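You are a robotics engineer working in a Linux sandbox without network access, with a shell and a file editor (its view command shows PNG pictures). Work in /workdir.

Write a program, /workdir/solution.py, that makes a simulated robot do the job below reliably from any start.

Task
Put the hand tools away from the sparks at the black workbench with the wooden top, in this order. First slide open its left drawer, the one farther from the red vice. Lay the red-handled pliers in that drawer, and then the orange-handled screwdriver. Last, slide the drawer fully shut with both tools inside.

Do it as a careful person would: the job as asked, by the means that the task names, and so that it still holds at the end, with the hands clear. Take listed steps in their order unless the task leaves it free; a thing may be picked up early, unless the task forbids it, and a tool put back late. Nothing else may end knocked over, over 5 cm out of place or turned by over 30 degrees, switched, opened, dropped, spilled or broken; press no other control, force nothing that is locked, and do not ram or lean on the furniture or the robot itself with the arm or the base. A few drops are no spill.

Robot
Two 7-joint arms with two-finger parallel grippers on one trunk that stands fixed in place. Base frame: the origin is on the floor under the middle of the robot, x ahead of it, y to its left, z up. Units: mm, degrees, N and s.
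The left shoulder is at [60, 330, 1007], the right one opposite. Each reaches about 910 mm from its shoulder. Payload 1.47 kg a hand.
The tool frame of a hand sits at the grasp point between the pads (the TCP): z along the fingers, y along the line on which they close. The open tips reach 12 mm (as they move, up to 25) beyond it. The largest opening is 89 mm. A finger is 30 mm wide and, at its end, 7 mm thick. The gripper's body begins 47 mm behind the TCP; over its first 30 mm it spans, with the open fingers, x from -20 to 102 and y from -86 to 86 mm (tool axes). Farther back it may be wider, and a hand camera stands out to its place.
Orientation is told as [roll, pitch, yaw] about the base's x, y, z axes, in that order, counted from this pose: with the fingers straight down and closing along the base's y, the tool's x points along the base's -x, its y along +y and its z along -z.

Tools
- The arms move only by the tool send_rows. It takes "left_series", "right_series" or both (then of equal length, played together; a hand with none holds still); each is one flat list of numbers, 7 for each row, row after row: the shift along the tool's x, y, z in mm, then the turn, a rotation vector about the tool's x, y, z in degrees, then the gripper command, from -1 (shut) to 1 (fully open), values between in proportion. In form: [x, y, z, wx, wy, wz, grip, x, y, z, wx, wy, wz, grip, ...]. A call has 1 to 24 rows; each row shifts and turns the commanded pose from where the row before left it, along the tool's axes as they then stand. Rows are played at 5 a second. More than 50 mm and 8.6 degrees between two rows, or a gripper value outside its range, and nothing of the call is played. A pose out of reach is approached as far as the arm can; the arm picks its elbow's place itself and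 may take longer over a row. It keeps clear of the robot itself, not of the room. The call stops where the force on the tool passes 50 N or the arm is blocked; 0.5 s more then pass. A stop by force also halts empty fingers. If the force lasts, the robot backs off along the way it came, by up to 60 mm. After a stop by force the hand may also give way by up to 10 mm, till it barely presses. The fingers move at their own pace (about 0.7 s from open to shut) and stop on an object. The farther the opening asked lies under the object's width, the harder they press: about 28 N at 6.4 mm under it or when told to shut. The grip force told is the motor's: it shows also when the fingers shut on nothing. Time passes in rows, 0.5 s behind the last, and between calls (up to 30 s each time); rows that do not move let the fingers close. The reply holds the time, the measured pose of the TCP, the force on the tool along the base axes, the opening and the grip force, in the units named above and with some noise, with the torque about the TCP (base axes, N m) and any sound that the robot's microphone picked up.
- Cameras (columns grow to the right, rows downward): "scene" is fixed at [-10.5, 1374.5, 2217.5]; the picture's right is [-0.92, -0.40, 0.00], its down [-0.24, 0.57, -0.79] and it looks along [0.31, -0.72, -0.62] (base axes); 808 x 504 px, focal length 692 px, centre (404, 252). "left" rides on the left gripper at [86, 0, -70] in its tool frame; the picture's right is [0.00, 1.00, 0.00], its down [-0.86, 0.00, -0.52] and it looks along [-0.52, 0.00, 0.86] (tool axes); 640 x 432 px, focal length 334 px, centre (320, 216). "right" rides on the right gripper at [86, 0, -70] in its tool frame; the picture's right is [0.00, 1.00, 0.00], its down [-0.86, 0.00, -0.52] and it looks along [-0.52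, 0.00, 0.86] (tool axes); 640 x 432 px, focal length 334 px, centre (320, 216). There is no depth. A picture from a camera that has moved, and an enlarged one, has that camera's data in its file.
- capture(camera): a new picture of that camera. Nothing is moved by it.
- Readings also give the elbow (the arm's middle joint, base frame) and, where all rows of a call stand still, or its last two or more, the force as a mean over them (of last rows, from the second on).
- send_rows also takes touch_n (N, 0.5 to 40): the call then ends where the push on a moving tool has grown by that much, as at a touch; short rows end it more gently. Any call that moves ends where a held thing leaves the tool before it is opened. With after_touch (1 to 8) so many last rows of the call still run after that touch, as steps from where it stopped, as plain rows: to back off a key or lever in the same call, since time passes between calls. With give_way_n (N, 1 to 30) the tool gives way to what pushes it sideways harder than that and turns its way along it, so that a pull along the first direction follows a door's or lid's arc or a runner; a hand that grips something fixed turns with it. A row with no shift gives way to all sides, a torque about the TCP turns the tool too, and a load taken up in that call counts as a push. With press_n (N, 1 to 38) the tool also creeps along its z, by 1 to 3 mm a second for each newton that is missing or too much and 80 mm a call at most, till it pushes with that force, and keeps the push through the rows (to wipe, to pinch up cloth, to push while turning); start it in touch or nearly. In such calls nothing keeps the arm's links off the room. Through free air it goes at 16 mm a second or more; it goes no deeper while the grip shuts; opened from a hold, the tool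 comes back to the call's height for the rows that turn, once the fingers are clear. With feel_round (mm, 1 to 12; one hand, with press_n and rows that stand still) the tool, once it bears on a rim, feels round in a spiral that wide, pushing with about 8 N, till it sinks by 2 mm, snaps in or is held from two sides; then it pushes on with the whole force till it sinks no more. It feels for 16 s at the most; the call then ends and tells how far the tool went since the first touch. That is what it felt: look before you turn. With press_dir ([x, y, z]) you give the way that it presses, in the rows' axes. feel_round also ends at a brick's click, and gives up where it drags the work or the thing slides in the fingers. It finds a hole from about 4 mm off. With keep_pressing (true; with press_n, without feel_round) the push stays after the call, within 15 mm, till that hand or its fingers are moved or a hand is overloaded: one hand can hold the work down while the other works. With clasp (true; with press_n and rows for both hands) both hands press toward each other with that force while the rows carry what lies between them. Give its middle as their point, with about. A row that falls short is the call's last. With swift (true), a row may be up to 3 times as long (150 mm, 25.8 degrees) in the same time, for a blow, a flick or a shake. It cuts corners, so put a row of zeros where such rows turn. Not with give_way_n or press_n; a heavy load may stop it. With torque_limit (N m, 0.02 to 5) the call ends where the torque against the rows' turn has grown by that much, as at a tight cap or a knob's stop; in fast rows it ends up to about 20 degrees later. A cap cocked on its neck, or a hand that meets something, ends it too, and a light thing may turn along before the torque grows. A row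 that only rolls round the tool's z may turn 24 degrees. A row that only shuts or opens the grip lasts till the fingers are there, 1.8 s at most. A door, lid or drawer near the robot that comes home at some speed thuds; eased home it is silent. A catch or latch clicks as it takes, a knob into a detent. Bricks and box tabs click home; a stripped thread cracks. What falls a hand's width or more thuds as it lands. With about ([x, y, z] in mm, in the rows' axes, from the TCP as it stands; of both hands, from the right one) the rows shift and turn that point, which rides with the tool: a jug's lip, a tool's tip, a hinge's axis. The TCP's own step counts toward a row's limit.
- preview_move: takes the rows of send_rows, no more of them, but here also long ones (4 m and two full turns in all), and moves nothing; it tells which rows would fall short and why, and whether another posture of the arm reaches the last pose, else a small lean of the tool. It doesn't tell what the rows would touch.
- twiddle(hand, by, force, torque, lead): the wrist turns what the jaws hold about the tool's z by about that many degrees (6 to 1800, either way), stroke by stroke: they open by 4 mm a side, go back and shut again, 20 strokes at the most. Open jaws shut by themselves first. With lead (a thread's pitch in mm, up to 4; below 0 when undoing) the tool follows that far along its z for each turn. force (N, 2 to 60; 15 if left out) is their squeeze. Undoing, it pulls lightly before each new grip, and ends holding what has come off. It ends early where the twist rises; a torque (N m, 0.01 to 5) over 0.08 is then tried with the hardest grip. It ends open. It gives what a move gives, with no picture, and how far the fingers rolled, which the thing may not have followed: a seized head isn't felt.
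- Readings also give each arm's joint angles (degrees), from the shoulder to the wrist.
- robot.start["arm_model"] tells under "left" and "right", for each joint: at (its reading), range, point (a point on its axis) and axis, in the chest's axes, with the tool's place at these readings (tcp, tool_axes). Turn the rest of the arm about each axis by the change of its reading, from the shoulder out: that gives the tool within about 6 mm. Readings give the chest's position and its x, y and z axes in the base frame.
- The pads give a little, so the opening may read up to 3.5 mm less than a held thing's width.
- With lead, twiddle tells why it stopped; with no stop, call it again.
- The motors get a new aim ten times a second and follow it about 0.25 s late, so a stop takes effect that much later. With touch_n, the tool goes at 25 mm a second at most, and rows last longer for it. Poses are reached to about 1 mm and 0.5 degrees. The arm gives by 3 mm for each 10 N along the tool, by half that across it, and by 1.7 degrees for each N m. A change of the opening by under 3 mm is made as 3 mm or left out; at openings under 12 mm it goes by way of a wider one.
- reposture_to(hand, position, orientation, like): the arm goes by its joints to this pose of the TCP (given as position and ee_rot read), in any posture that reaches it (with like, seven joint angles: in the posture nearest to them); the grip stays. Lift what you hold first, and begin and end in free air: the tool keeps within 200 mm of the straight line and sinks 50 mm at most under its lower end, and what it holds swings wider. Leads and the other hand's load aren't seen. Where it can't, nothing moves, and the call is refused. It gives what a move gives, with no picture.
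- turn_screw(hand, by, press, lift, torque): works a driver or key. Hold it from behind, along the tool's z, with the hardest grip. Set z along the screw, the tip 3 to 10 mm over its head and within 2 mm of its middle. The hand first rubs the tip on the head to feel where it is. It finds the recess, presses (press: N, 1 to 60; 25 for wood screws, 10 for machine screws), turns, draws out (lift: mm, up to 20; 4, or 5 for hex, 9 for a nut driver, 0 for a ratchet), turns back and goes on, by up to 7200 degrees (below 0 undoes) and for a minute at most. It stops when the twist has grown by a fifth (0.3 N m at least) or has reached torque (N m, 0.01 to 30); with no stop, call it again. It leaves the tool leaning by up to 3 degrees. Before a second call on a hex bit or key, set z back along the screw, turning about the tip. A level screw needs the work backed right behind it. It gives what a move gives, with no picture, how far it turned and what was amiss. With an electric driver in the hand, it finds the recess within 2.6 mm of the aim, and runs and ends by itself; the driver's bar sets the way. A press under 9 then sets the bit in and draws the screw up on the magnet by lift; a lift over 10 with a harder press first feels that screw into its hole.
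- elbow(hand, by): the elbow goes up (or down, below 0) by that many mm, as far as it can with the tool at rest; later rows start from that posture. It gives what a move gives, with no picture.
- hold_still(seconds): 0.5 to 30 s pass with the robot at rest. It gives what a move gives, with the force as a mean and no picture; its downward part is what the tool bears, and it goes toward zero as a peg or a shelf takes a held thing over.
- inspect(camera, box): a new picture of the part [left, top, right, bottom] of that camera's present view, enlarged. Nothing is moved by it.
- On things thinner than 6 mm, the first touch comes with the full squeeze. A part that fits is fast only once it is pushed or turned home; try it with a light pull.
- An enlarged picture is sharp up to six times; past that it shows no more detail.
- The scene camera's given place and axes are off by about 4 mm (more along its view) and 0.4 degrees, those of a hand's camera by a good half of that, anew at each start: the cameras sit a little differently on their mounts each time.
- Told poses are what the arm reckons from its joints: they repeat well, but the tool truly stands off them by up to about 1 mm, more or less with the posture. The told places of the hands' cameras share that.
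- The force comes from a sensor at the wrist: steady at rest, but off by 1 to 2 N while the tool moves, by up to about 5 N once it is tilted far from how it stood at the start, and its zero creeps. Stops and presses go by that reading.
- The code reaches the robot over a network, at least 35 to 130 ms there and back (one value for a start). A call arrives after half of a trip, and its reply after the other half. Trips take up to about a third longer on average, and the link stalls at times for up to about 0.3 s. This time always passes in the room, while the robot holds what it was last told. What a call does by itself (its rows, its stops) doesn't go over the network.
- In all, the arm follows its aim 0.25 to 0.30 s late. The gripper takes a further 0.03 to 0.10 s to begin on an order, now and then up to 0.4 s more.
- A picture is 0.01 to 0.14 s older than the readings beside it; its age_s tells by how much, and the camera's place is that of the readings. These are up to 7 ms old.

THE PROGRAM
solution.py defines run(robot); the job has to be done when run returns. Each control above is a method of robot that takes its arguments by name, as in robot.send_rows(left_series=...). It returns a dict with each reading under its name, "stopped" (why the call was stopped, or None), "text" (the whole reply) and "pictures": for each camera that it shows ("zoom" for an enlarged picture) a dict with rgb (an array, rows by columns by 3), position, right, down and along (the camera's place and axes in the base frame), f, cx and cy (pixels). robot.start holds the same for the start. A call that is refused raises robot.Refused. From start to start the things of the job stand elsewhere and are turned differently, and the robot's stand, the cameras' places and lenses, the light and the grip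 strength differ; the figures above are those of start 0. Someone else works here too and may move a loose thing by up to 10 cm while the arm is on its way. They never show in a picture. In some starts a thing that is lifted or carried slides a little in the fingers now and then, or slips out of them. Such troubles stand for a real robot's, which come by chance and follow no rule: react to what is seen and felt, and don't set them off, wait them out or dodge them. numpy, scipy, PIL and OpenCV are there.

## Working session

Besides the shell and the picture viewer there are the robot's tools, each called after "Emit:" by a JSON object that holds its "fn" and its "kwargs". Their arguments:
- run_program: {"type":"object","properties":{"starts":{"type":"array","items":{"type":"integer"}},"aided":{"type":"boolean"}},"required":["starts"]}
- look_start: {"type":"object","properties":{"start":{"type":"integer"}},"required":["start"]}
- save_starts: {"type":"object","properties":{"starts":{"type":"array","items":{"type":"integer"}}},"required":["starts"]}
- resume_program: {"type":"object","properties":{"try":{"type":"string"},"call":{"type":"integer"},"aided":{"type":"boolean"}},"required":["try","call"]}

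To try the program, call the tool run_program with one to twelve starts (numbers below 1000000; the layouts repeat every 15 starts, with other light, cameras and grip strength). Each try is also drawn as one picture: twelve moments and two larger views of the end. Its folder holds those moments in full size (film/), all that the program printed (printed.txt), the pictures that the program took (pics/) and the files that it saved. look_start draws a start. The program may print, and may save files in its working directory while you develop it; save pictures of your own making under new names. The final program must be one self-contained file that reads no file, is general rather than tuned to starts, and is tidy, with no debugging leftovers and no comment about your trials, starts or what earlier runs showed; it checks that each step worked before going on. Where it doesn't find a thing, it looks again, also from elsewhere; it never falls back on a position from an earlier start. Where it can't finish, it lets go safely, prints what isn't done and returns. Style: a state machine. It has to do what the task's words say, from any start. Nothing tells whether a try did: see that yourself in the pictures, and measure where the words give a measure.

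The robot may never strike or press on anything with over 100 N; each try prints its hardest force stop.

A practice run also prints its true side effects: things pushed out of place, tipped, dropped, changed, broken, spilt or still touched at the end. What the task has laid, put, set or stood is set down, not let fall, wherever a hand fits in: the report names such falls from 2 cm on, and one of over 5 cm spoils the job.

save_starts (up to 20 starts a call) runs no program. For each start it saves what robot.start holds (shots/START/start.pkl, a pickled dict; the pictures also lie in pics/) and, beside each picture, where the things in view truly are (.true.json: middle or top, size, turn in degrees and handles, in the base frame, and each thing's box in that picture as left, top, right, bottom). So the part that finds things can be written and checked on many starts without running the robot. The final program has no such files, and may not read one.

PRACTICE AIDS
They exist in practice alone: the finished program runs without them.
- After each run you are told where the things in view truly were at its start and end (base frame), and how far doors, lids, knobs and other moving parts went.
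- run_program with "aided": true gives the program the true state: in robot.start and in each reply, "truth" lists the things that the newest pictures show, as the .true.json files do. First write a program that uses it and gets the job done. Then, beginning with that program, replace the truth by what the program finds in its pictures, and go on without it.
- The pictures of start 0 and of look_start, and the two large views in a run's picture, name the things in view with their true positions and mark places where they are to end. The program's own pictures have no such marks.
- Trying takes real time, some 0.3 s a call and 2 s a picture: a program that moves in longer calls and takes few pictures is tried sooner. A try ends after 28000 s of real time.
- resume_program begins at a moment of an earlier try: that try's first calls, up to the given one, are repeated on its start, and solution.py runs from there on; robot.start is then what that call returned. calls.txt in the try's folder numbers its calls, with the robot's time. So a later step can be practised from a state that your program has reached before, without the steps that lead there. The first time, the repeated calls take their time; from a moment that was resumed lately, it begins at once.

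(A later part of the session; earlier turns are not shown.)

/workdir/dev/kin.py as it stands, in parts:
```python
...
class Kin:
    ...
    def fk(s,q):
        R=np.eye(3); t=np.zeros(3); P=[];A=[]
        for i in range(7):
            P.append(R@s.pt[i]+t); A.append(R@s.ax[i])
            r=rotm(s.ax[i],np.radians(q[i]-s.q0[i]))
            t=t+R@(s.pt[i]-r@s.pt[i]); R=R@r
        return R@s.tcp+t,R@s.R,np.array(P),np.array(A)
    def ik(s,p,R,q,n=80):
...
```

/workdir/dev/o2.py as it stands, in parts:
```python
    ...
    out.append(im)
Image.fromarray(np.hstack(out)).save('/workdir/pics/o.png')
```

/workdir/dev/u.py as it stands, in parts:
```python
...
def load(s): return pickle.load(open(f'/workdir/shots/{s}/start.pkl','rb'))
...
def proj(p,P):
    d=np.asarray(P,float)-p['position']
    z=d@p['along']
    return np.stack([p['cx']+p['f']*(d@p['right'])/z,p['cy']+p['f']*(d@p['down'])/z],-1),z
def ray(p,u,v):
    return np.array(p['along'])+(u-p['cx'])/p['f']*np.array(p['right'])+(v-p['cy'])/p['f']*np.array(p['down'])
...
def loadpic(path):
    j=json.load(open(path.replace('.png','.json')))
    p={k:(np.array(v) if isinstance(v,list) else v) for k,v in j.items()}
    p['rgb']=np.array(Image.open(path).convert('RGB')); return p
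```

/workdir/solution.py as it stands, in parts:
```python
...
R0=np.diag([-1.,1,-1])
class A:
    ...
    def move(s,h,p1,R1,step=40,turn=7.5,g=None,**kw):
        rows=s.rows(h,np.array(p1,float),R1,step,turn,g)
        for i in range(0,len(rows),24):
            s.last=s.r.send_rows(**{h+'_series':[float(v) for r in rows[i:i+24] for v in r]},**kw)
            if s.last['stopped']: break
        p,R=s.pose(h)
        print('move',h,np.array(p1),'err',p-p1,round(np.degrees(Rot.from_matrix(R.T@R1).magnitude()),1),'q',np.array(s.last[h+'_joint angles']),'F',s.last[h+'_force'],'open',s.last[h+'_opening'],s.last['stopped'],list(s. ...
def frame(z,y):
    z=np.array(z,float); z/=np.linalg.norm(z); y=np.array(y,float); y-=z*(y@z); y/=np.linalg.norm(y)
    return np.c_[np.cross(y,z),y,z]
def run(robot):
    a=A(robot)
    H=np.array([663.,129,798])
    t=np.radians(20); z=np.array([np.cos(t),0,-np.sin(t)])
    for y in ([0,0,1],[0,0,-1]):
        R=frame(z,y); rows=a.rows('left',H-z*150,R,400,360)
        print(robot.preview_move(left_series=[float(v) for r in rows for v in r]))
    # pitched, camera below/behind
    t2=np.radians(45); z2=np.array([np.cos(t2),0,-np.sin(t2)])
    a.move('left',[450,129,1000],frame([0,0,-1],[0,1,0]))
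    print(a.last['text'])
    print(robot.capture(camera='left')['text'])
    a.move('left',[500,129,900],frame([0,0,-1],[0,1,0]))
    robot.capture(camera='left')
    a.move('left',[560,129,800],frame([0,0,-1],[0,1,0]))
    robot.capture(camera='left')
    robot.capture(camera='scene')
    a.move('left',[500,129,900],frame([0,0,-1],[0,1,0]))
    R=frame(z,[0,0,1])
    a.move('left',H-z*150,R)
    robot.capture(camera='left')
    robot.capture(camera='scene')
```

```bash
cd /workdir; ls runs/002_start0 runs/002_start0/pics; cat runs/002_start0/calls.txt; head -c 600 runs/002_start0/printed.txt; cat > dev/mont.py <<'E'
import sys, numpy as np
from PIL import Image
cols=int(sys.argv[1]); sc=float(sys.argv[2])
ims=[Image.open(f).convert('RGB') for f in sys.argv[3:]]
ims=[i.resize((int(i.width*sc),int(i.height*sc)),Image.LANCZOS) for i in ims]
w=max(i.width for i in ims); h=max(i.height for i in ims)
M=Image.new('RGB',(w*cols,h*((len(ims)+cols-1)//cols)))
for k,i in enumerate(ims): M.paste(i,(k%cols*w,k//cols*h))
M.save('/workdir/pics/m.png')
E
python3 dev/mont.py 2 1 $(ls runs/002_start0/pics/*.png | grep -v 000_)
```

```text
runs/002_start0:
calls.txt
film
film.png
pics
printed.txt
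solution.py

runs/002_start0/pics:
000_left.json
000_left.png
000_right.json
000_right.png
000_scene.json
000_scene.png
004_left.json
004_left.png
006_left.json
006_left.png
008_left.json
008_left.png
009_scene.json
009_scene.png
012_left.json
012_left.png
013_scene.json
013_scene.png
1 0.1 s preview_move
2 0.2 s preview_move
3 1.8 s send_rows
4 1.9 s capture
5 3.1 s send_rows
6 3.2 s capture
7 4.6 s send_rows
8 4.7 s capture
9 4.8 s capture
10 6.0 s send_rows
11 9.6 s send_rows
12 9.7 s capture
13 9.8 s capture
{'stopped': None, 'text': 'every row is in reach', 'every row is in reach': '', 'truth': [{'name': 'left workbench drawer', 'centre': [845.0, 129.0, 778.0], 'handles': [[663.0, 129.0, 798.0]], 'moves': 'slides', 'axis': [-1.0, 0.0, 0.0], 'now': 0.0, 'shut_open': [0.0, 415.0]}, {'name': 'pliers', 'centre': [718.0, -360.0, 908.0], 'size': [173.0, 40.0, 16.0], 'yaw': 56.0, 'tilt': 1, 'foot_top_z': [898.0, 917.0], 'handles': [[689.0, -390.0, 907.0]]}, {'name': 'cross screwdriver', 'centre': [737.0, -2.0, 915.0], 'size': [204.0, 34.0, 31.0], 'yaw': 149.0, 'tilt': 0, 'foot_top_z': [900.0, 931.0], 'h
```

View /workdir/pics/m.png

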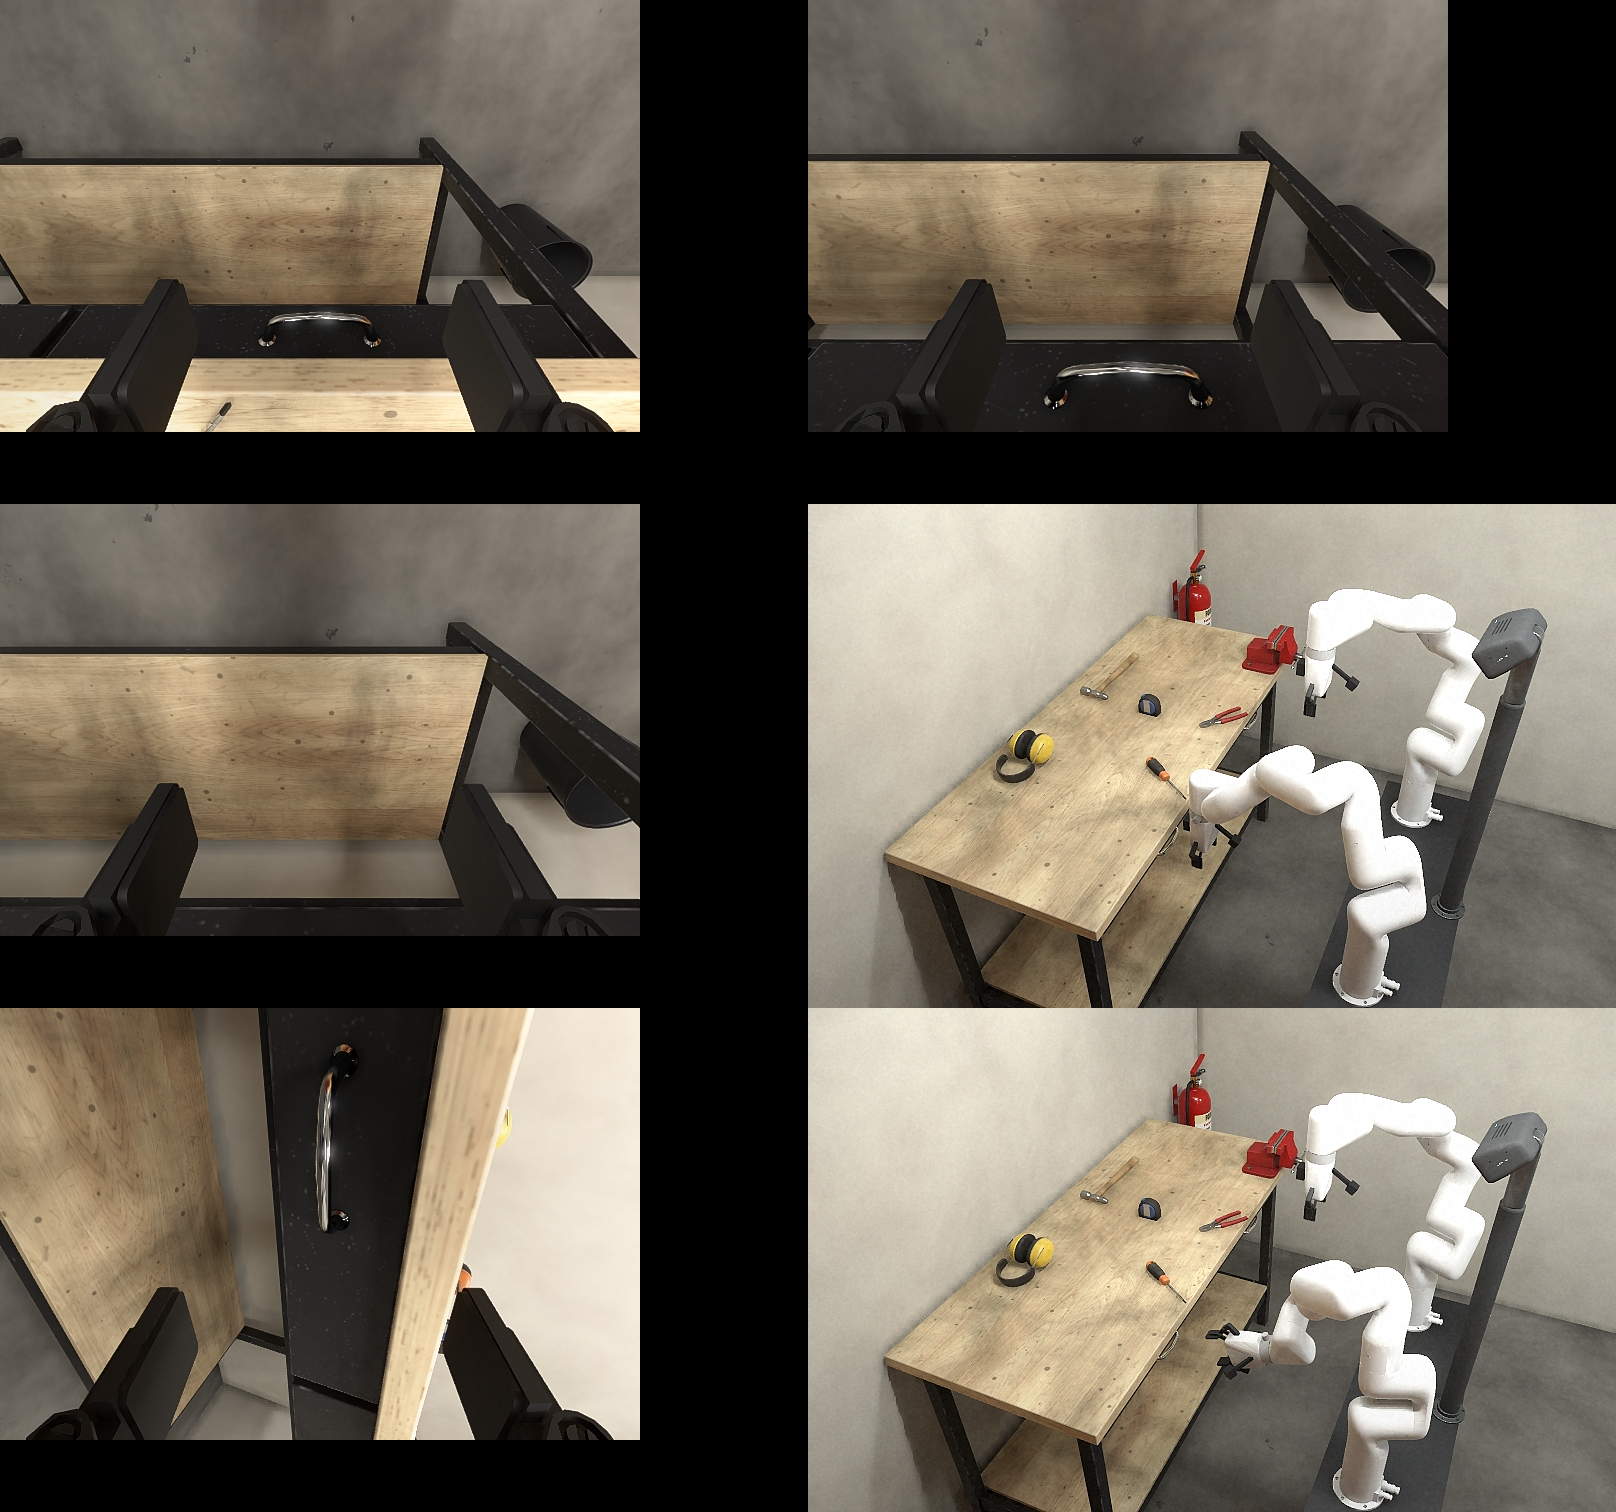

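```bash
cd /workdir/dev; cat > t1.py <<'E'
from u import *
np.set_printoptions(precision=1,suppress=True,linewidth=150)
R='/workdir/runs/002_start0/pics/'
a,b,c,d,e=[loadpic(R+n+'_left.png') for n in ['004','006','008','012','000']]
def tri(obs):
    A=np.zeros((3,3));B=np.zeros(3)
    for p,u,v in obs:
        r=ray(p,u,v); r/=np.linalg.norm(r); M=np.eye(3)-np.outer(r,r); A+=M;B+=M@p['position']
    X=np.linalg.solve(A,B); return X,[proj(p,X)[0]-[u,v] for p,u,v in obs]
print('rosette R',tri([(a,267,340),(b,248,399),(d,339,211)]))
print('rosette L',tri([(a,373,340),(b,393,399),(d,345,50)]))
def line(obs):
    A=[];B=[]
    for p,u,v in obs:
        r=ray(p,u,v); n=np.array([r[2],-r[0]]); n/=np.linalg.norm(n); A.append(n);B.append(n@p['position'][[0,2]])
    X=np.linalg.lstsq(np.array(A),np.array(B),rcond=None)[0]; return X,np.array(A)@X-B
print('bar',line([(a,320,317),(b,320,369),(d,323,140),(e,292,291)]))
print('front low',line([(a,320,306),(b,320,342),(c,320,396),(d,272,140)]))
print('top low',line([(a,320,358.5),(d,428,140),(e,320,312.5)]))
print('top up',line([(a,320,392),(d,496,140),(e,320,331)]))
for p,u,v in [(a,60,335),(a,82,308),(a,548,306),(a,600,356)]:
    r=ray(p,u,v); print(p['position']+r*(695-p['position'][0])/r[0])
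E
python3 t1.py
```

```text
rosette R (array([699.1,  66.6, 802.8]), [array([0.1, 0.2]), array([-0.2, -0.6]), array([ 0.3, -0.1])])
rosette L (array([699.9, 193.3, 802.6]), [array([-0.5,  0.2]), array([ 0.4, -0.6]), array([ 0.5, -0.5])])
bar (array([666.3, 798.3]), array([-1.1, -0.9,  0.6,  1.4]))
front low (array([716.7, 730.8]), array([ 0.1, -0. , -1.1,  1. ]))
top low (array([644.8, 867.9]), array([-0.3,  0.1,  0.3]))
top up (array([645.3, 901.1]), array([-0.8,  0.2,  0.7]))
[ 695.  -183.1  797.8]
[ 695.  -182.9  754.4]
[695.  432.8 752.9]
[695.  446.9 828.9]
```

```bash
cd /workdir; python3 - <<'E'
s=open('solution.py').read()
s=s[:s.index('def run(robot)')]
open('dev/base0.py','w').write(s)
s+='''
def run(robot):
    a=A(robot)
    H=np.array([663.,129,798])
    t=np.radians(20); z=np.array([np.cos(t),0,-np.sin(t)])
    a.move('left',[500,129,950],frame([0,0,-1],[0,1,0]))
    R=frame(z,[0,0,1])
    a.move('left',H-z*150,R,g=0)
    a.move('left',H-z*50,R,g=0)
    robot.capture(camera='left')
    a.move('left',H+z*3,R,step=10,touch_n=8)
    robot.capture(camera='left')
    robot.inspect(camera='scene',box=[300,280,460,380])
    a.last=robot.send_rows(left_series=[0,0,0,0,0,0,-1]); a.g['left']=-1
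    print(a.last['text'])
    robot.capture(camera='left')
    for d in [10,30,80,150,220,280]:
        a.move('left',H+z*3-[d,0,0],R,step=10)
    robot.capture(camera='scene')
    robot.capture(camera='left')
    a.last=robot.send_rows(left_series=[0,0,0,0,0,0,0]); a.g['left']=0
    a.move('left',H-z*40-[280,0,0],R)
    a.move('left',H-z*40-[280,0,-200],R)
    Rd=frame([0,0,-1],[0,1,0])
    a.move('left',[450,129,1100],Rd,g=1)
    robot.capture(camera='left')
    a.move('left',[500,229,1000],Rd,g=1)
    robot.capture(camera='left')
    Rd=frame([0,0,-1],[1,0,0])
    a.move('left',[540,129,1000],Rd,g=-1)
    robot.capture(camera='left')
    a.move('left',[540,129,820],Rd,g=-1)
    robot.capture(camera='left')
    a.move('left',[540,129,700],Rd,step=5,touch_n=3)
    print(a.last['text'])
    robot.capture(camera='scene')
    a.move('left',[540,129,1000],Rd,g=-1)
'''
open('solution.py','w').write(s)
E
```

```text
(no output)
```

Emit:
{"fn": "run_program", "kwargs": {"starts": [0]}}

```text
start 0: the program ran to its end; ended at 47 s after 33 calls; force stops 1, the hardest at 50 N; side effects: none; picture: runs/003_start0/film.png
truly, at the start (base frame, mm): left workbench drawer middle [845.0, 129.0, 778.0], slid to 0.0 (shut 0.0, open 415.0); pliers middle [718.0, -360.0, 908.0], turned 56.0 degrees; cross screwdriver middle [737.0, -2.0, 915.0], turned 149.0 degrees
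truly, at the end (base frame, mm): left workbench drawer middle [567.0, 129.0, 778.0], slid to 278.1 (shut 0.0, open 415.0); pliers middle [718.0, -360.0, 908.0], turned 56.0 degrees; left workbench drawer inside top [668.0, 129.0, 747.0], turned -90.0 degrees; cross screwdriver middle [737.0, -2.0, 915.0], turned 149.0 degrees
truly, parts that move: left workbench drawer slides from 0 (shut) to 415 (open) mm: 0 at the start, 0 to 278.1 on the way, 278.1 at the end
 [515.8 129.  797. ] err [ 1.  -0.3  2.5] 0.3 q [  60.6   22.   -22.7  144.  -137.    52.9  -94.5] F [5.6, -0.2, 11.0] open 11.1 None []
move left [445.8 129.  797. ] err [ 0.5 -0.3  2.3] 0.3 q [  65.9   15.7  -18.5  154.6 -129.3   59.6  -95.1] F [6.2, 0.9, 17.0] open 11.1 None []
move left [385.8 129.  797. ] err [-0.  -0.3  2.2] 0.3 q [  71.3   11.5  -12.5  161.7 -118.9   64.5  -95.1] F [7.7, 2.4, 25.0] open 11.1 None []
move left [345.4 129.  811.7] err [-6.1  1.9 -9.4] 1.4 q [  75.2    6.4   -7.3  166.6 -109.6   65.4  -96.5] F [0.6, -1.1, -2.5] open 44.7 None []
move left [ 345.4  129.  1011.7] err [0.3 0.7 0.8] 0.3 q [  72.2  -49.1   -6.6  170.   -87.    64.  -154.2] F [0.5, -1.4, -2.6] open 44.7 None []
move left [ 450  129 1100] err [-0.1 -0.6  0.3] 0.2 q [  67.3   -9.5  -36.1  103.2   -5.6   84.3 -147.9] F [0.2, 0.0, -0.3] open 88.8 None []
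move left [ 500  229 1000] err [-0.5  0.4 -0.7] 0.3 q [  60.2   -6.5  -45.4  116.5   -5.    68.3 -162.9] F [0.2, 0.0, -0.1] open 88.8 None []
move left [ 540  129 1000] err [-12.8  29.1   1.9] 26.1 q [ 149.   -92.   -51.1   99.1  -85.5  128.8 -175. ] F [0.1, -0.1, -0.2] open 0.0 None []
move left [540 129 820] err [-11.5  29.5 175.9] 25.6 q [ 152.1  -96.4  -47.4   99.2  -90.   133.3 -175.5] F [0.4, 0.3, -0.1] open 0.0 None []
move left [540 129 700] err [-22.7  42.5 188.5] 27.6 q [ 144.4 -107.4  -57.   107.8  -92.8  128.7 -175.1] F [0.1, 0.1, 0.3] open 0.0 None []
time_s: 46.2
left_position: [517.3, 171.5, 888.5]
left_ee_rot: [-4.8, 3.1, -63.1]
left_force: [0.1, 0.1, 0.3]
left_ft_torque: [-0.01, 0.02, 0.0]
left_opening: 0.0
left_grip_force: 23.4
left_joint angles: [144.4, -107.4, -57.0, 107.8, -92.8, 128.7, -175.1]
left_elbow: [320.0, 461.9, 947.2]
left hand out of reach, approached as far as the arm can: row 6 (row 6: joint 7 at its end (1 is at the shoulder); short by 5.0 mm and 1.0 degrees)
right_position: [358.1, -158.0, 1184.7]
right_ee_rot: [0.1, 0.0, 0.2]
right_force: [-0.2, 0.0, 0.5]
right_ft_torque: [0.01, -0.03, 0.0]
right_opening: 88.8
right_grip_force: 0.0
right_joint angles: [66.0, -24.4, -24.9, 101.6, -10.2, 100.5, -139.0]
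right_elbow: [49.0, -410.0, 1294.0]
left joints allow a turn about the tool's z of: [0.0, -350.0]
chest position: [-0.1, 0.1, 1007.0]
chest axes: [[1.0, 0.0, 0.0], [0.0, 1.0, 0.0], [0.0, 0.0, 1.0]]
stops so far: 1, the hardest at 50 N
move left [ 540  129 1000] err [ -22.1   41.6 -110.5] 27.2 q [ 143.6 -105.5  -58.5  107.5  -91.2  127.  -175.4] F [0.1, 0.1, 0.3] open 0.0 None []
```

```bash
cd /workdir; grep -E "^move|grip_force|sound|heard" runs/003_start0/printed.txt | head -16; ls runs/003_start0/pics/*.png; python3 dev/mont.py 2 1 $(ls runs/003_start0/pics/*.png | grep -v 000_ | sed -n '2p;3p;5p;7p;8p;9p')
```

```text
move left [500 129 950] err [ 0.8  0.7 -0.4] 0.3 q [  52.9    4.4  -29.1  115.2    2.4   61.2 -157.3] F [0.2, 0.2, -0.2] open 88.8 None []
move left [522.  129.  849.3] err [-0.6 -0.7  1. ] 0.3 q [  62.5   11.7  -27.1  145.6 -136.2   48.2 -102.7] F [0.2, -1.3, -2.7] open 44.4 None []
move left [616.  129.  815.1] err [ 0.6 -0.1 -0.7] 0.3 q [  53.6   30.1  -26.3  126.8 -144.1   41.9  -94.3] F [0.4, -1.5, -3.1] open 44.4 None []
move left [665.8 129.  797. ] err [-3.3 -0.2  0.2] 0.3 q [  48.7   38.1  -25.   116.4 -146.4   38.7  -92.1] F [-5.9, -0.6, -1.2] open 44.7 None []
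left_grip_force: 0.0
right_grip_force: 0.1
move left [655.8 129.  797. ] err [ 6.5 -0.5  2.9] 0.6 q [  48.8   37.7  -25.1  116.8 -146.8   38.9  -92.1] F [12.0, -3.0, -2.5] open 11.1 None []
move left [635.8 129.  797. ] err [-2.3 -0.1  2.5] 0.2 q [  51.3   34.3  -25.2  122.5 -144.9   41.1  -93. ] F [5.8, -1.8, 2.8] open 11.1 None []
move left [585.8 129.  797. ] err [ 0.7 -0.1  2.4] 0.3 q [  55.2   29.2  -24.7  131.8 -142.4   46.2  -93.5] F [5.1, -1.8, 5.9] open 11.1 None []
move left [515.8 129.  797. ] err [ 1.  -0.3  2.5] 0.3 q [  60.6   22.   -22.7  144.  -137.    52.9  -94.5] F [5.6, -0.2, 11.0] open 11.1 None []
move left [445.8 129.  797. ] err [ 0.5 -0.3  2.3] 0.3 q [  65.9   15.7  -18.5  154.6 -129.3   59.6  -95.1] F [6.2, 0.9, 17.0] open 11.1 None []
move left [385.8 129.  797. ] err [-0.  -0.3  2.2] 0.3 q [  71.3   11.5  -12.5  161.7 -118.9   64.5  -95.1] F [7.7, 2.4, 25.0] open 11.1 None []
move left [345.4 129.  811.7] err [-6.1  1.9 -9.4] 1.4 q [  75.2    6.4   -7.3  166.6 -109.6   65.4  -96.5] F [0.6, -1.1, -2.5] open 44.7 None []
move left [ 345.4  129.  1011.7] err [0.3 0.7 0.8] 0.3 q [  72.2  -49.1   -6.6  170.   -87.    64.  -154.2] F [0.5, -1.4, -2.6] open 44.7 None []
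move left [ 450  129 1100] err [-0.1 -0.6  0.3] 0.2 q [  67.3   -9.5  -36.1  103.2   -5.6   84.3 -147.9] F [0.2, 0.0, -0.3] open 88.8 None []
move left [ 500  229 1000] err [-0.5  0.4 -0.7] 0.3 q [  60.2   -6.5  -45.4  116.5   -5.    68.3 -162.9] F [0.2, 0.0, -0.1] open 88.8 None []
runs/003_start0/pics/000_left.png
runs/003_start0/pics/000_right.png
runs/003_start0/pics/000_scene.png
runs/003_start0/pics/005_left.png
runs/003_start0/pics/007_left.png
runs/003_start0/pics/008_zoom.png
runs/003_start0/pics/011_left.png
runs/003_start0/pics/019_scene.png
runs/003_start0/pics/020_left.png
runs/003_start0/pics/026_left.png
runs/003_start0/pics/028_left.png
runs/003_start0/pics/031_left.png
runs/003_start0/pics/033_left.png
runs/003_start0/pics/038_scene.png
```

View /workdir/pics/m.png

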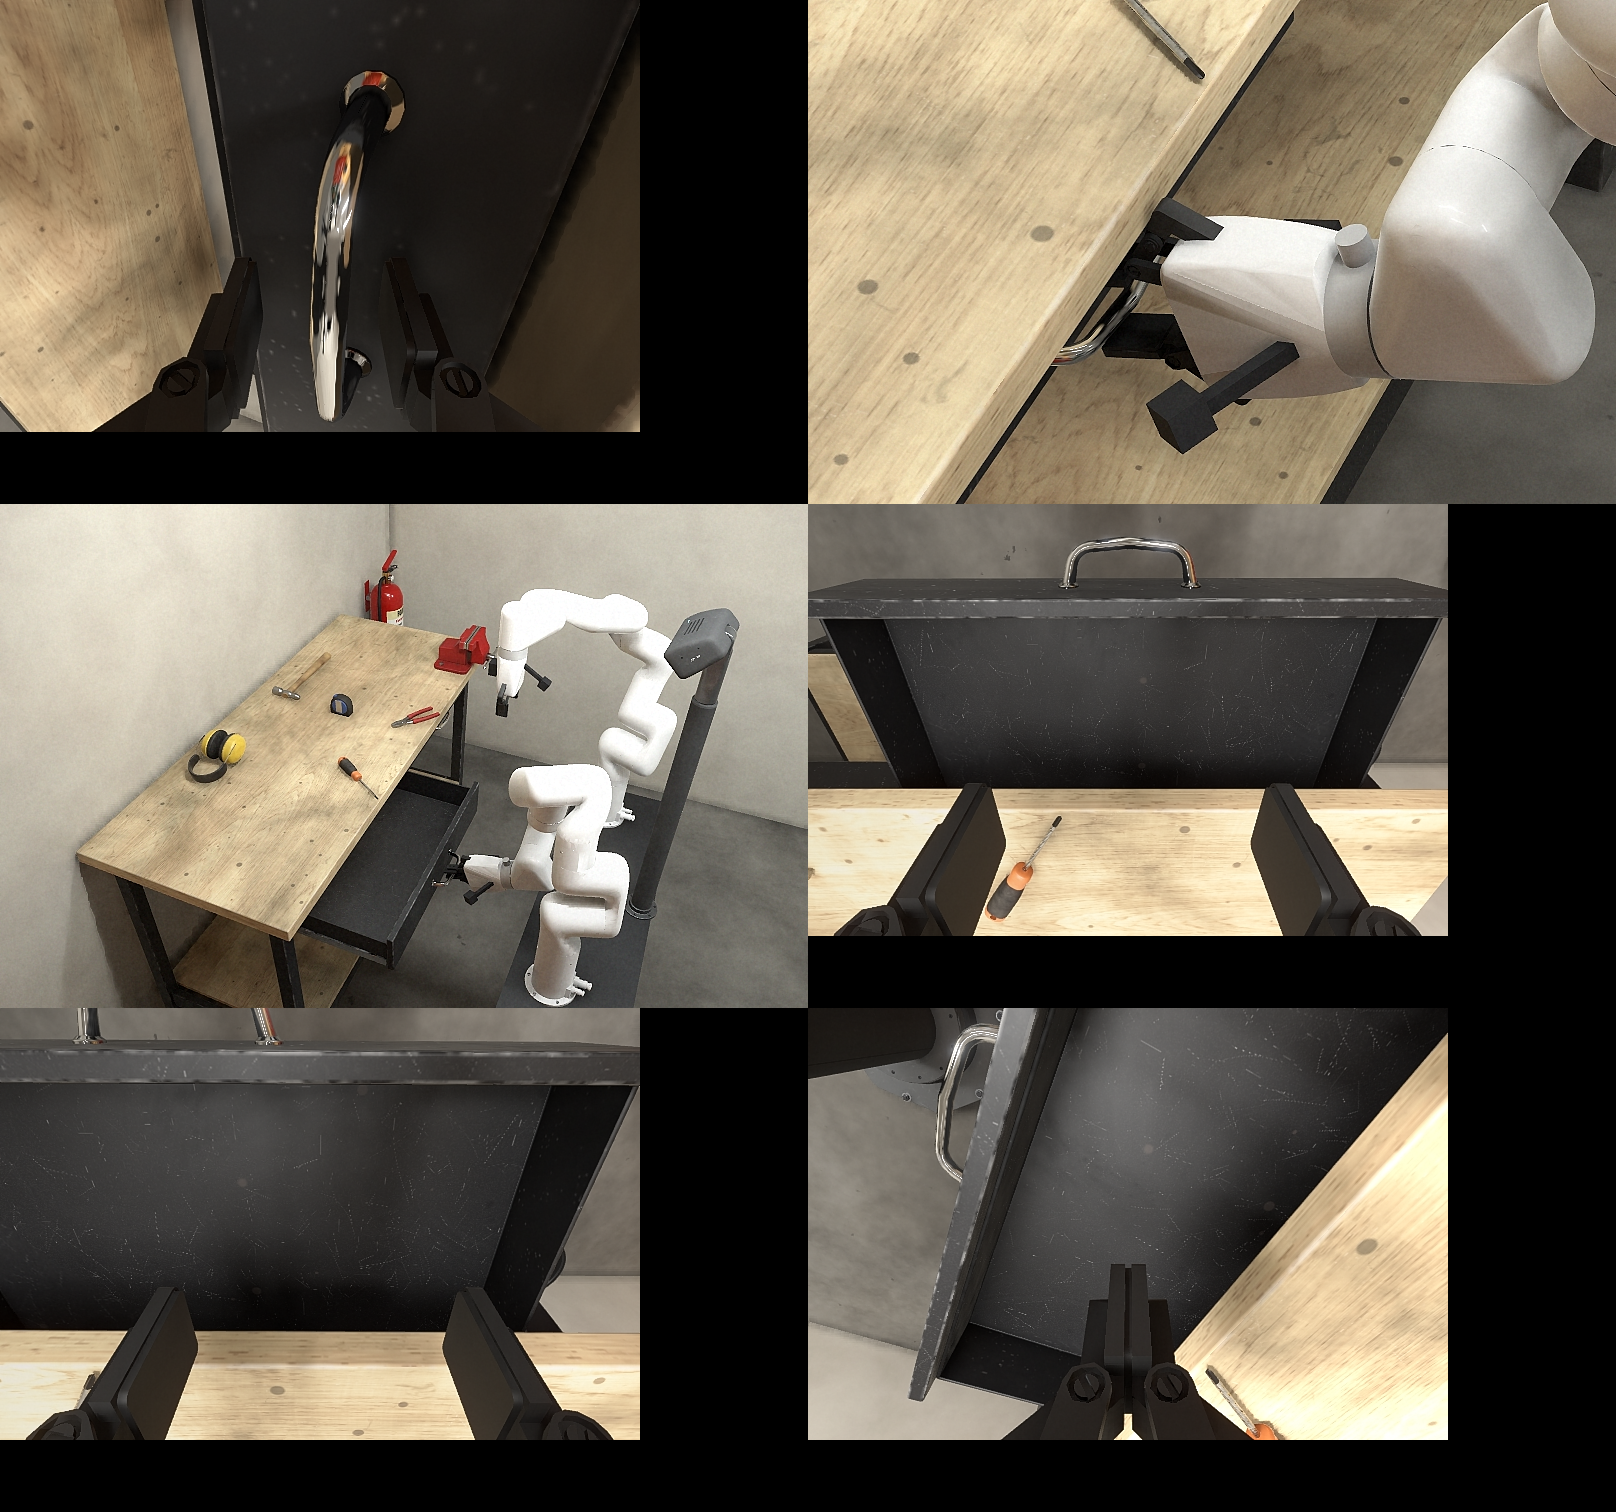

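```bash
cd /workdir/dev; cat > k2.py <<'E'
from u import *; from kin import *; from base0 import frame
d=load(0); k=Kin(d,'left')
def sim(q,p1,R1,n=30):
    p,R,_,_=k.fk(q); w=Rot.from_matrix(R.T@R1).as_rotvec()
    for i in range(1,n+1):
        q=k.ik(p+(np.array(p1)-p)*i/n,R@Rot.from_rotvec(w*i/n).as_matrix(),q)
    return q
D=frame([0,0,-1],[0,1,0]); t=np.radians(20); Rh=frame([np.cos(t),0,-np.sin(t)],[0,0,1])
L=[([55,-28.8,-18.5,111.7,-8.9,95.9,-142.3],None,None),
([52.9,4.4,-29.1,115.2,2.4,61.2,-157.3],[500,129,950],D),
([62.5,11.7,-27.1,145.6,-136.2,48.2,-102.7],[522,129,849.3],Rh),
([53.6,30.1,-26.3,126.8,-144.1,41.9,-94.3],[616,129,815.1],Rh),
([71.3,11.5,-12.5,161.7,-118.9,64.5,-95.1],[385.8,129,797],Rh),
([72.2,-49.1,-6.6,170,-87,64,-154.2],[345.4,129,1011.7],Rh),
([67.3,-9.5,-36.1,103.2,-5.6,84.3,-147.9],[450,129,1100],D)]
for a,b in zip(L,L[1:]): print(sim(np.array(a[0]),b[1],b[2]),np.array(b[0]))
E
python3 k2.py
cd /workdir; python3 - <<'E'
s=open('dev/base0.py').read()+open('dev/kin.py').read()
s+='''
def rpy(R): return [float(v) for v in Rot.from_matrix(R@R0).as_euler('xyz',degrees=True)]
def run(robot):
    a=A(robot); k=Kin(robot.start,'right')
    def down(yaw,pitch=0):
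        x=np.array([np.cos(np.radians(yaw)),np.sin(np.radians(yaw)),0]); y=np.cross([0,0,-1],x)
        z=np.array([0,0,-1.])*np.cos(np.radians(pitch))+x*np.sin(np.radians(pitch))
        return frame(z,y)
    def rep(p,R):
        az=np.degrees(np.arctan2(p[1]+330,p[0]-60))
        q=k.ik(np.array(p,float),R,[az,20,0,80,0,60,0]); print('like',q)
        a.last=robot.reposture_to(hand='right',position=list(map(float,p)),orientation=rpy(R),like=list(map(float,q)))
        print(a.last['right_position'],a.last['right_ee_rot'],a.last['right_joint angles'],a.last['time_s'],a.last['stopped'])
    # pliers
    R=down(56,20)
    rep([660,-420,1120],R); robot.capture(camera='right')
    a.move('right',[700,-390,1020],R); robot.capture(camera='right')
    robot.inspect(camera='right',box=[160,80,480,296])
    R=down(56,0)
    g=np.array([718,-360,0])-np.array([.559,.829,0])*5
    a.move('right',g+[0,0,1000],R,g=0.6); robot.capture(camera='right')
    a.move('right',g+[0,0,950],R); robot.capture(camera='right')
    a.move('right',g+[0,0,900],R,step=5,touch_n=2); robot.capture(camera='right')
    a.last=robot.send_rows(right_series=[0,0,-7,0,0,0,.6]); print(a.last['right_position'])
    r0=robot.hold_still(seconds=1); print(r0['right_force'],r0['right_ft_torque'])
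    a.last=robot.send_rows(right_series=[0,0,0,0,0,0,-1]); print(a.last['right_position'],a.last['right_opening'],a.last['right_force'],a.last['right_grip_force']); a.g['right']=-1
    robot.capture(camera='right')
    a.move('right',g+[0,0,960],R,step=10)
    r0=robot.hold_still(seconds=1); print(r0['right_force'],r0['right_ft_torque'],r0['right_opening'])
    robot.capture(camera='right')
    robot.inspect(camera='scene',box=[350,160,480,240])
    a.move('right',g+[0,0,900],R,step=5,touch_n=3)
    print(a.last['text'])
    a.last=robot.send_rows(right_series=[0,0,0,0,0,0,.6]); a.g['right']=.6
    a.move('right',g+[0,0,1050],R)
    R=down(-31,30)
    a.move('right',[700,-30,1050],R,g=1); robot.capture(camera='right')
    a.move('right',[730,0,1000],R,g=1); robot.capture(camera='right')
'''
open('solution.py','w').write(s)
E
```

```text
[  54.3    4.2  -30.4  115.5    2.4   60.8 -157.3] [  52.9    4.4  -29.1  115.2    2.4   61.2 -157.3]
[  61.3   11.8  -26.   145.6 -136.3   48.4 -103.1] [  62.5   11.7  -27.1  145.6 -136.2   48.2 -102.7]
[  54.    30.   -26.7  126.7 -144.2   41.3  -94.2] [  53.6   30.1  -26.3  126.8 -144.1   41.9  -94.3]
[  74.    12.1  -15.2  161.5 -118.9   63.8  -94.8] [  71.3   11.5  -12.5  161.7 -118.9   64.5  -95.1]
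[  72.4  -48.9   -6.6  170.1  -87.3   64.  -154.1] [  72.2  -49.1   -6.6  170.   -87.    64.  -154.2]
[  68.6   -9.5  -37.3  103.2   -5.8   84.5 -147.8] [  67.3   -9.5  -36.1  103.2   -5.6   84.3 -147.9]
```

Emit:
{"fn": "run_program", "kwargs": {"starts": [0], "aided": true}}

```text
start 0: the program ran to its end; ended at 28 s after 26 calls; force stops 0; side effects: none; picture: runs/004_start0/film.png
truly, at the start (base frame, mm): left workbench drawer middle [845.0, 129.0, 778.0], slid to 0.0 (shut 0.0, open 415.0); pliers middle [718.0, -360.0, 908.0], turned 56.0 degrees; cross screwdriver middle [737.0, -2.0, 915.0], turned 149.0 degrees
truly, at the end (base frame, mm): left workbench drawer middle [845.0, 129.0, 778.0], slid to 0.0 (shut 0.0, open 415.0); pliers middle [724.0, -367.0, 908.0], turned 54.0 degrees; cross screwdriver middle [737.0, -2.0, 915.0], turned 149.0 degrees; tape measure middle [951.0, -300.0, 933.0], turned 0.0 degrees; ear defenders middle [1170.0, 100.0, 941.0], turned 0.0 degrees
truly, parts that move: left workbench drawer slides from 0 (shut) to 415 (open) mm: 0 at the start, 0 to 0 on the way, 0 at the end; vice jaw slides from 0 (shut) to 80 (open) mm: 0 at the start, 0 to 0 on the way, 0 at the end; vice screw bar turns from 0 (shut) to 200 (open) degrees: 0 at the start, 0 to 0 on the way, 0 at the end; right workbench drawer slides from 0 (shut) to 415 (open) mm: 0 at the start, 0 to 0 on the way, 0 at the end
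open 88.8 None []
move right [ 715.2 -364.1 1000. ] err [-0.1 -0.4  0. ] 0.2 q [ -5.6  41.7   5.2  52.   -3.5  86.6 -57.4] F [0.1, -0.1, -0.4] open 70.8 None []
move right [ 715.2 -364.1  950. ] err [-0.1 -0.8 -0.4] 0.5 q [ -6.1  39.9   5.2  63.4  -3.7  76.6 -57.5] F [0.0, 0.0, 0.3] open 70.8 None []
move right [ 715.2 -364.1  900. ] err [ 0.3  0.5 19.1] 0.3 q [ -6.3  40.5   5.3  67.3  -3.5  72.2 -57. ] F [0.1, -0.2, 0.9] open 71.1 stopped in row 8 (right hand): the force on the tool changed by as much as was asked; the commanded pose now lies on the row's line, as far along as the tool got []
[715.0, -363.5, 926.0]
[0.2, -0.1, 0.1] [0.01, 0.02, 0.0]
[715.2, -362.6, 927.2] 51.9 [-1.5, 2.1, 2.4] 27.8
move right [ 715.2 -364.1  960. ] err [ 0.1 -1.  -0.7] 0.2 q [ -6.1  40.1   5.3  61.3  -3.5  78.5 -57.2] F [0.0, 0.0, -2.0] open 51.9 None []
[0.0, 0.1, -1.9] [0.0, -0.01, 0.0] 51.9
move right [ 715.2 -364.1  900. ] err [ 0.3 -0.3 27.2] 0.3 q [ -6.3  40.5   5.4  65.9  -3.7  73.7 -57.5] F [0.2, -0.2, -1.7] open 51.9 stopped in row 8 (right hand): the force on the tool changed by as much as was asked; the commanded pose now lies on the row's line, as far along as the tool got []
time_s: 20.4
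left_position: [348.3, 179.3, 1151.6]
left_ee_rot: [0.1, 0.1, 0.0]
left_force: [0.2, -0.1, 0.0]
left_ft_torque: [0.02, 0.04, 0.0]
left_opening: 88.8
left_grip_force: 0.1
left_joint angles: [55.0, -28.8, -18.5, 111.7, -8.9, 95.9, -142.3]
left_elbow: [18.1, 419.8, 1287.9]
right_position: [715.5, -364.4, 927.2]
right_ee_rot: [0.0, 0.0, -123.7]
right_force: [0.2, -0.2, -1.7]
right_ft_torque: [0.04, 0.0, 0.01]
right_opening: 51.9
right_grip_force: 28.1
right_joint angles: [-6.3, 40.5, 5.4, 65.9, -3.7, 73.7, -57.5]
right_elbow: [288.9, -350.1, 1196.0]
right joints allow a turn about the tool's z of: [250.0, -130.0]
chest position: [-0.1, 0.1, 1007.0]
chest axes: [[1.0, 0.0, 0.0], [0.0, 1.0, 0.0], [0.0, 0.0, 1.0]]
stopped in row 8 (right hand): the force on the tool changed by as much as was asked; the commanded pose now lies on the row's line, as far along as the tool got
move right [ 715.2 -364.1 1050. ] err [ 0.1  1.1 -1.1] 0.4 q [ -4.1  50.4   4.9  28.5  -4.2 101.2 -57.7] F [-0.2, 0.1, -0.4] open 70.8 None []
move right [ 700  -30 1050] err [-1.1  0.3  1.4] 0.3 q [ 38.1  38.4  -8.8  57.2 -22.   71.5  67.6] F [-0.1, -0.1, 0.5] open 88.8 None []
move right [ 730    0 1000] err [ 0.4 -1.   2.6] 0.2 q [ 37.3  54.3  -8.8  38.  -20.5  75.   67.1] F [-0.1, -0.3, 1.6] open 88.8 None []
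```

```bash
cd /workdir; ls runs/004_start0/pics/*.png | tr '\n' ' '; python3 dev/mont.py 3 0.8 $(ls runs/004_start0/pics/*.png | grep -v 000_ | sed -n '1p;2p;4p;5p;7p;8p;9p;10p;11p')
```

```text
runs/004_start0/pics/000_left.png runs/004_start0/pics/000_right.png runs/004_start0/pics/000_scene.png runs/004_start0/pics/002_right.png runs/004_start0/pics/004_right.png runs/004_start0/pics/005_zoom.png runs/004_start0/pics/008_right.png runs/004_start0/pics/010_right.png runs/004_start0/pics/012_right.png runs/004_start0/pics/017_right.png runs/004_start0/pics/021_right.png runs/004_start0/pics/022_zoom.png runs/004_start0/pics/028_right.png runs/004_start0/pics/030_right.png 
```

View /workdir/pics/m.png

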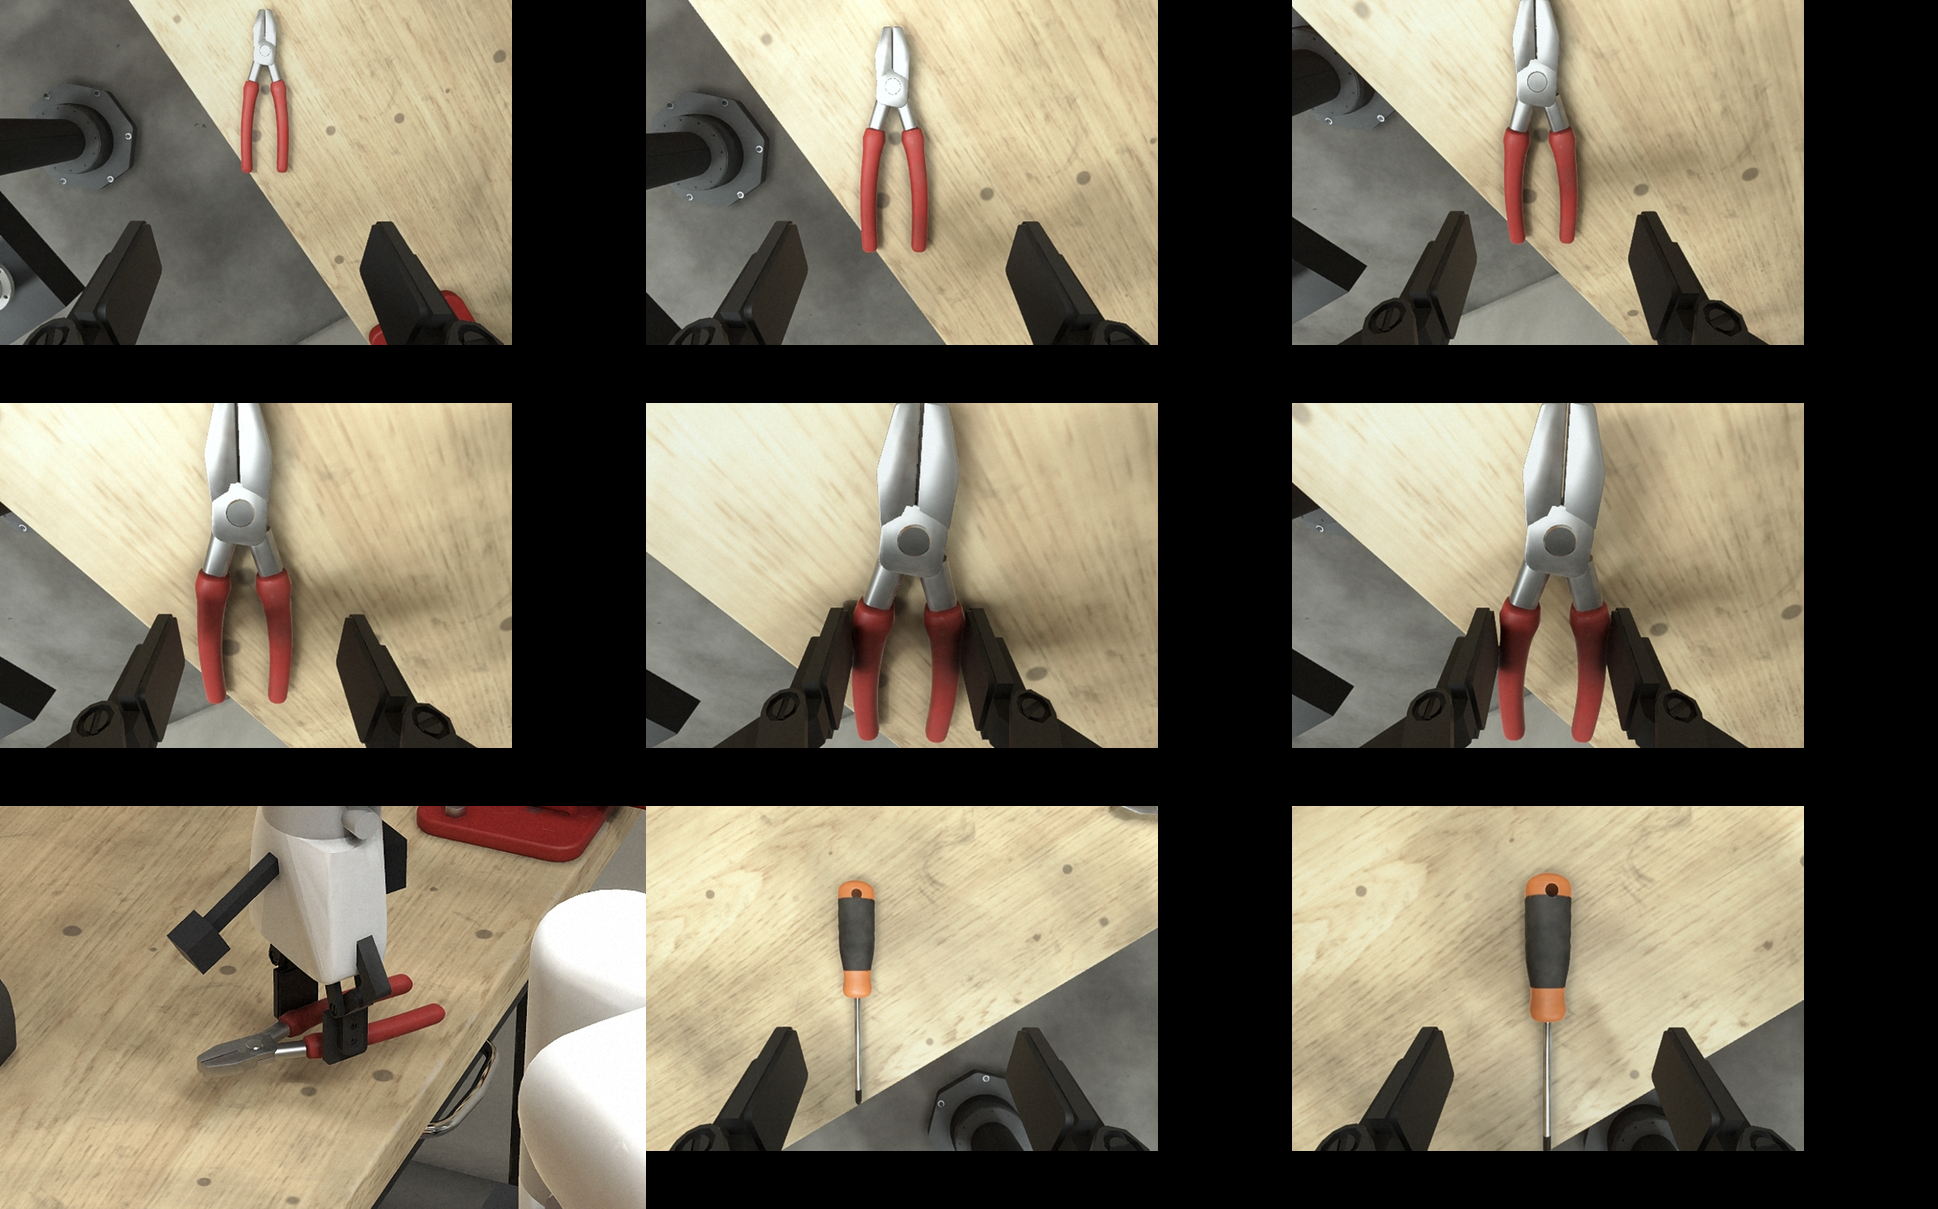

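```bash
cd /workdir/dev; cat > o3.py <<'E'
from u import *
R='/workdir/runs/004_start0/pics/'
def oo(p,c,yaw,z,L=130,W=50,res=.3):
    a=np.array([np.cos(np.radians(yaw)),np.sin(np.radians(yaw)),0]); b=np.cross([0,0,1],a)
    S,T=np.meshgrid(np.arange(-L,L,res),np.arange(W,-W,-res))
    uv,d=proj(p,np.array([*c,z])+S[...,None]*a+T[...,None]*b)
    im=cv2.remap(p['rgb'],(uv[...,0]-.5).astype('f4'),(uv[...,1]-.5).astype('f4'),cv2.INTER_LINEAR)
    for s in range(-L,L,10):
        x=int((s+L)/res); cv2.line(im,(x,0),(x,8),(0,0,255)); 
        if s%20==0: cv2.putText(im,str(s),(x-8,20),0,.35,(0,0,255))
    for t in range(-W,W,10):
        y=int((W-t)/res); cv2.line(im,(0,y),(8,y),(0,0,255)); cv2.putText(im,str(t),(10,y+3),0,.35,(0,0,255))
    return im
o=[oo(loadpic(R+'004_right.png'),(718,-360),56,907),oo(loadpic(R+'017_right.png'),(715.2,-362.6),56,907),oo(loadpic(R+'028_right.png'),(737,-2),149,915)]
Image.fromarray(np.vstack(o)).save('/workdir/pics/o.png')
E
python3 o3.py
```

```text
(no output)
```

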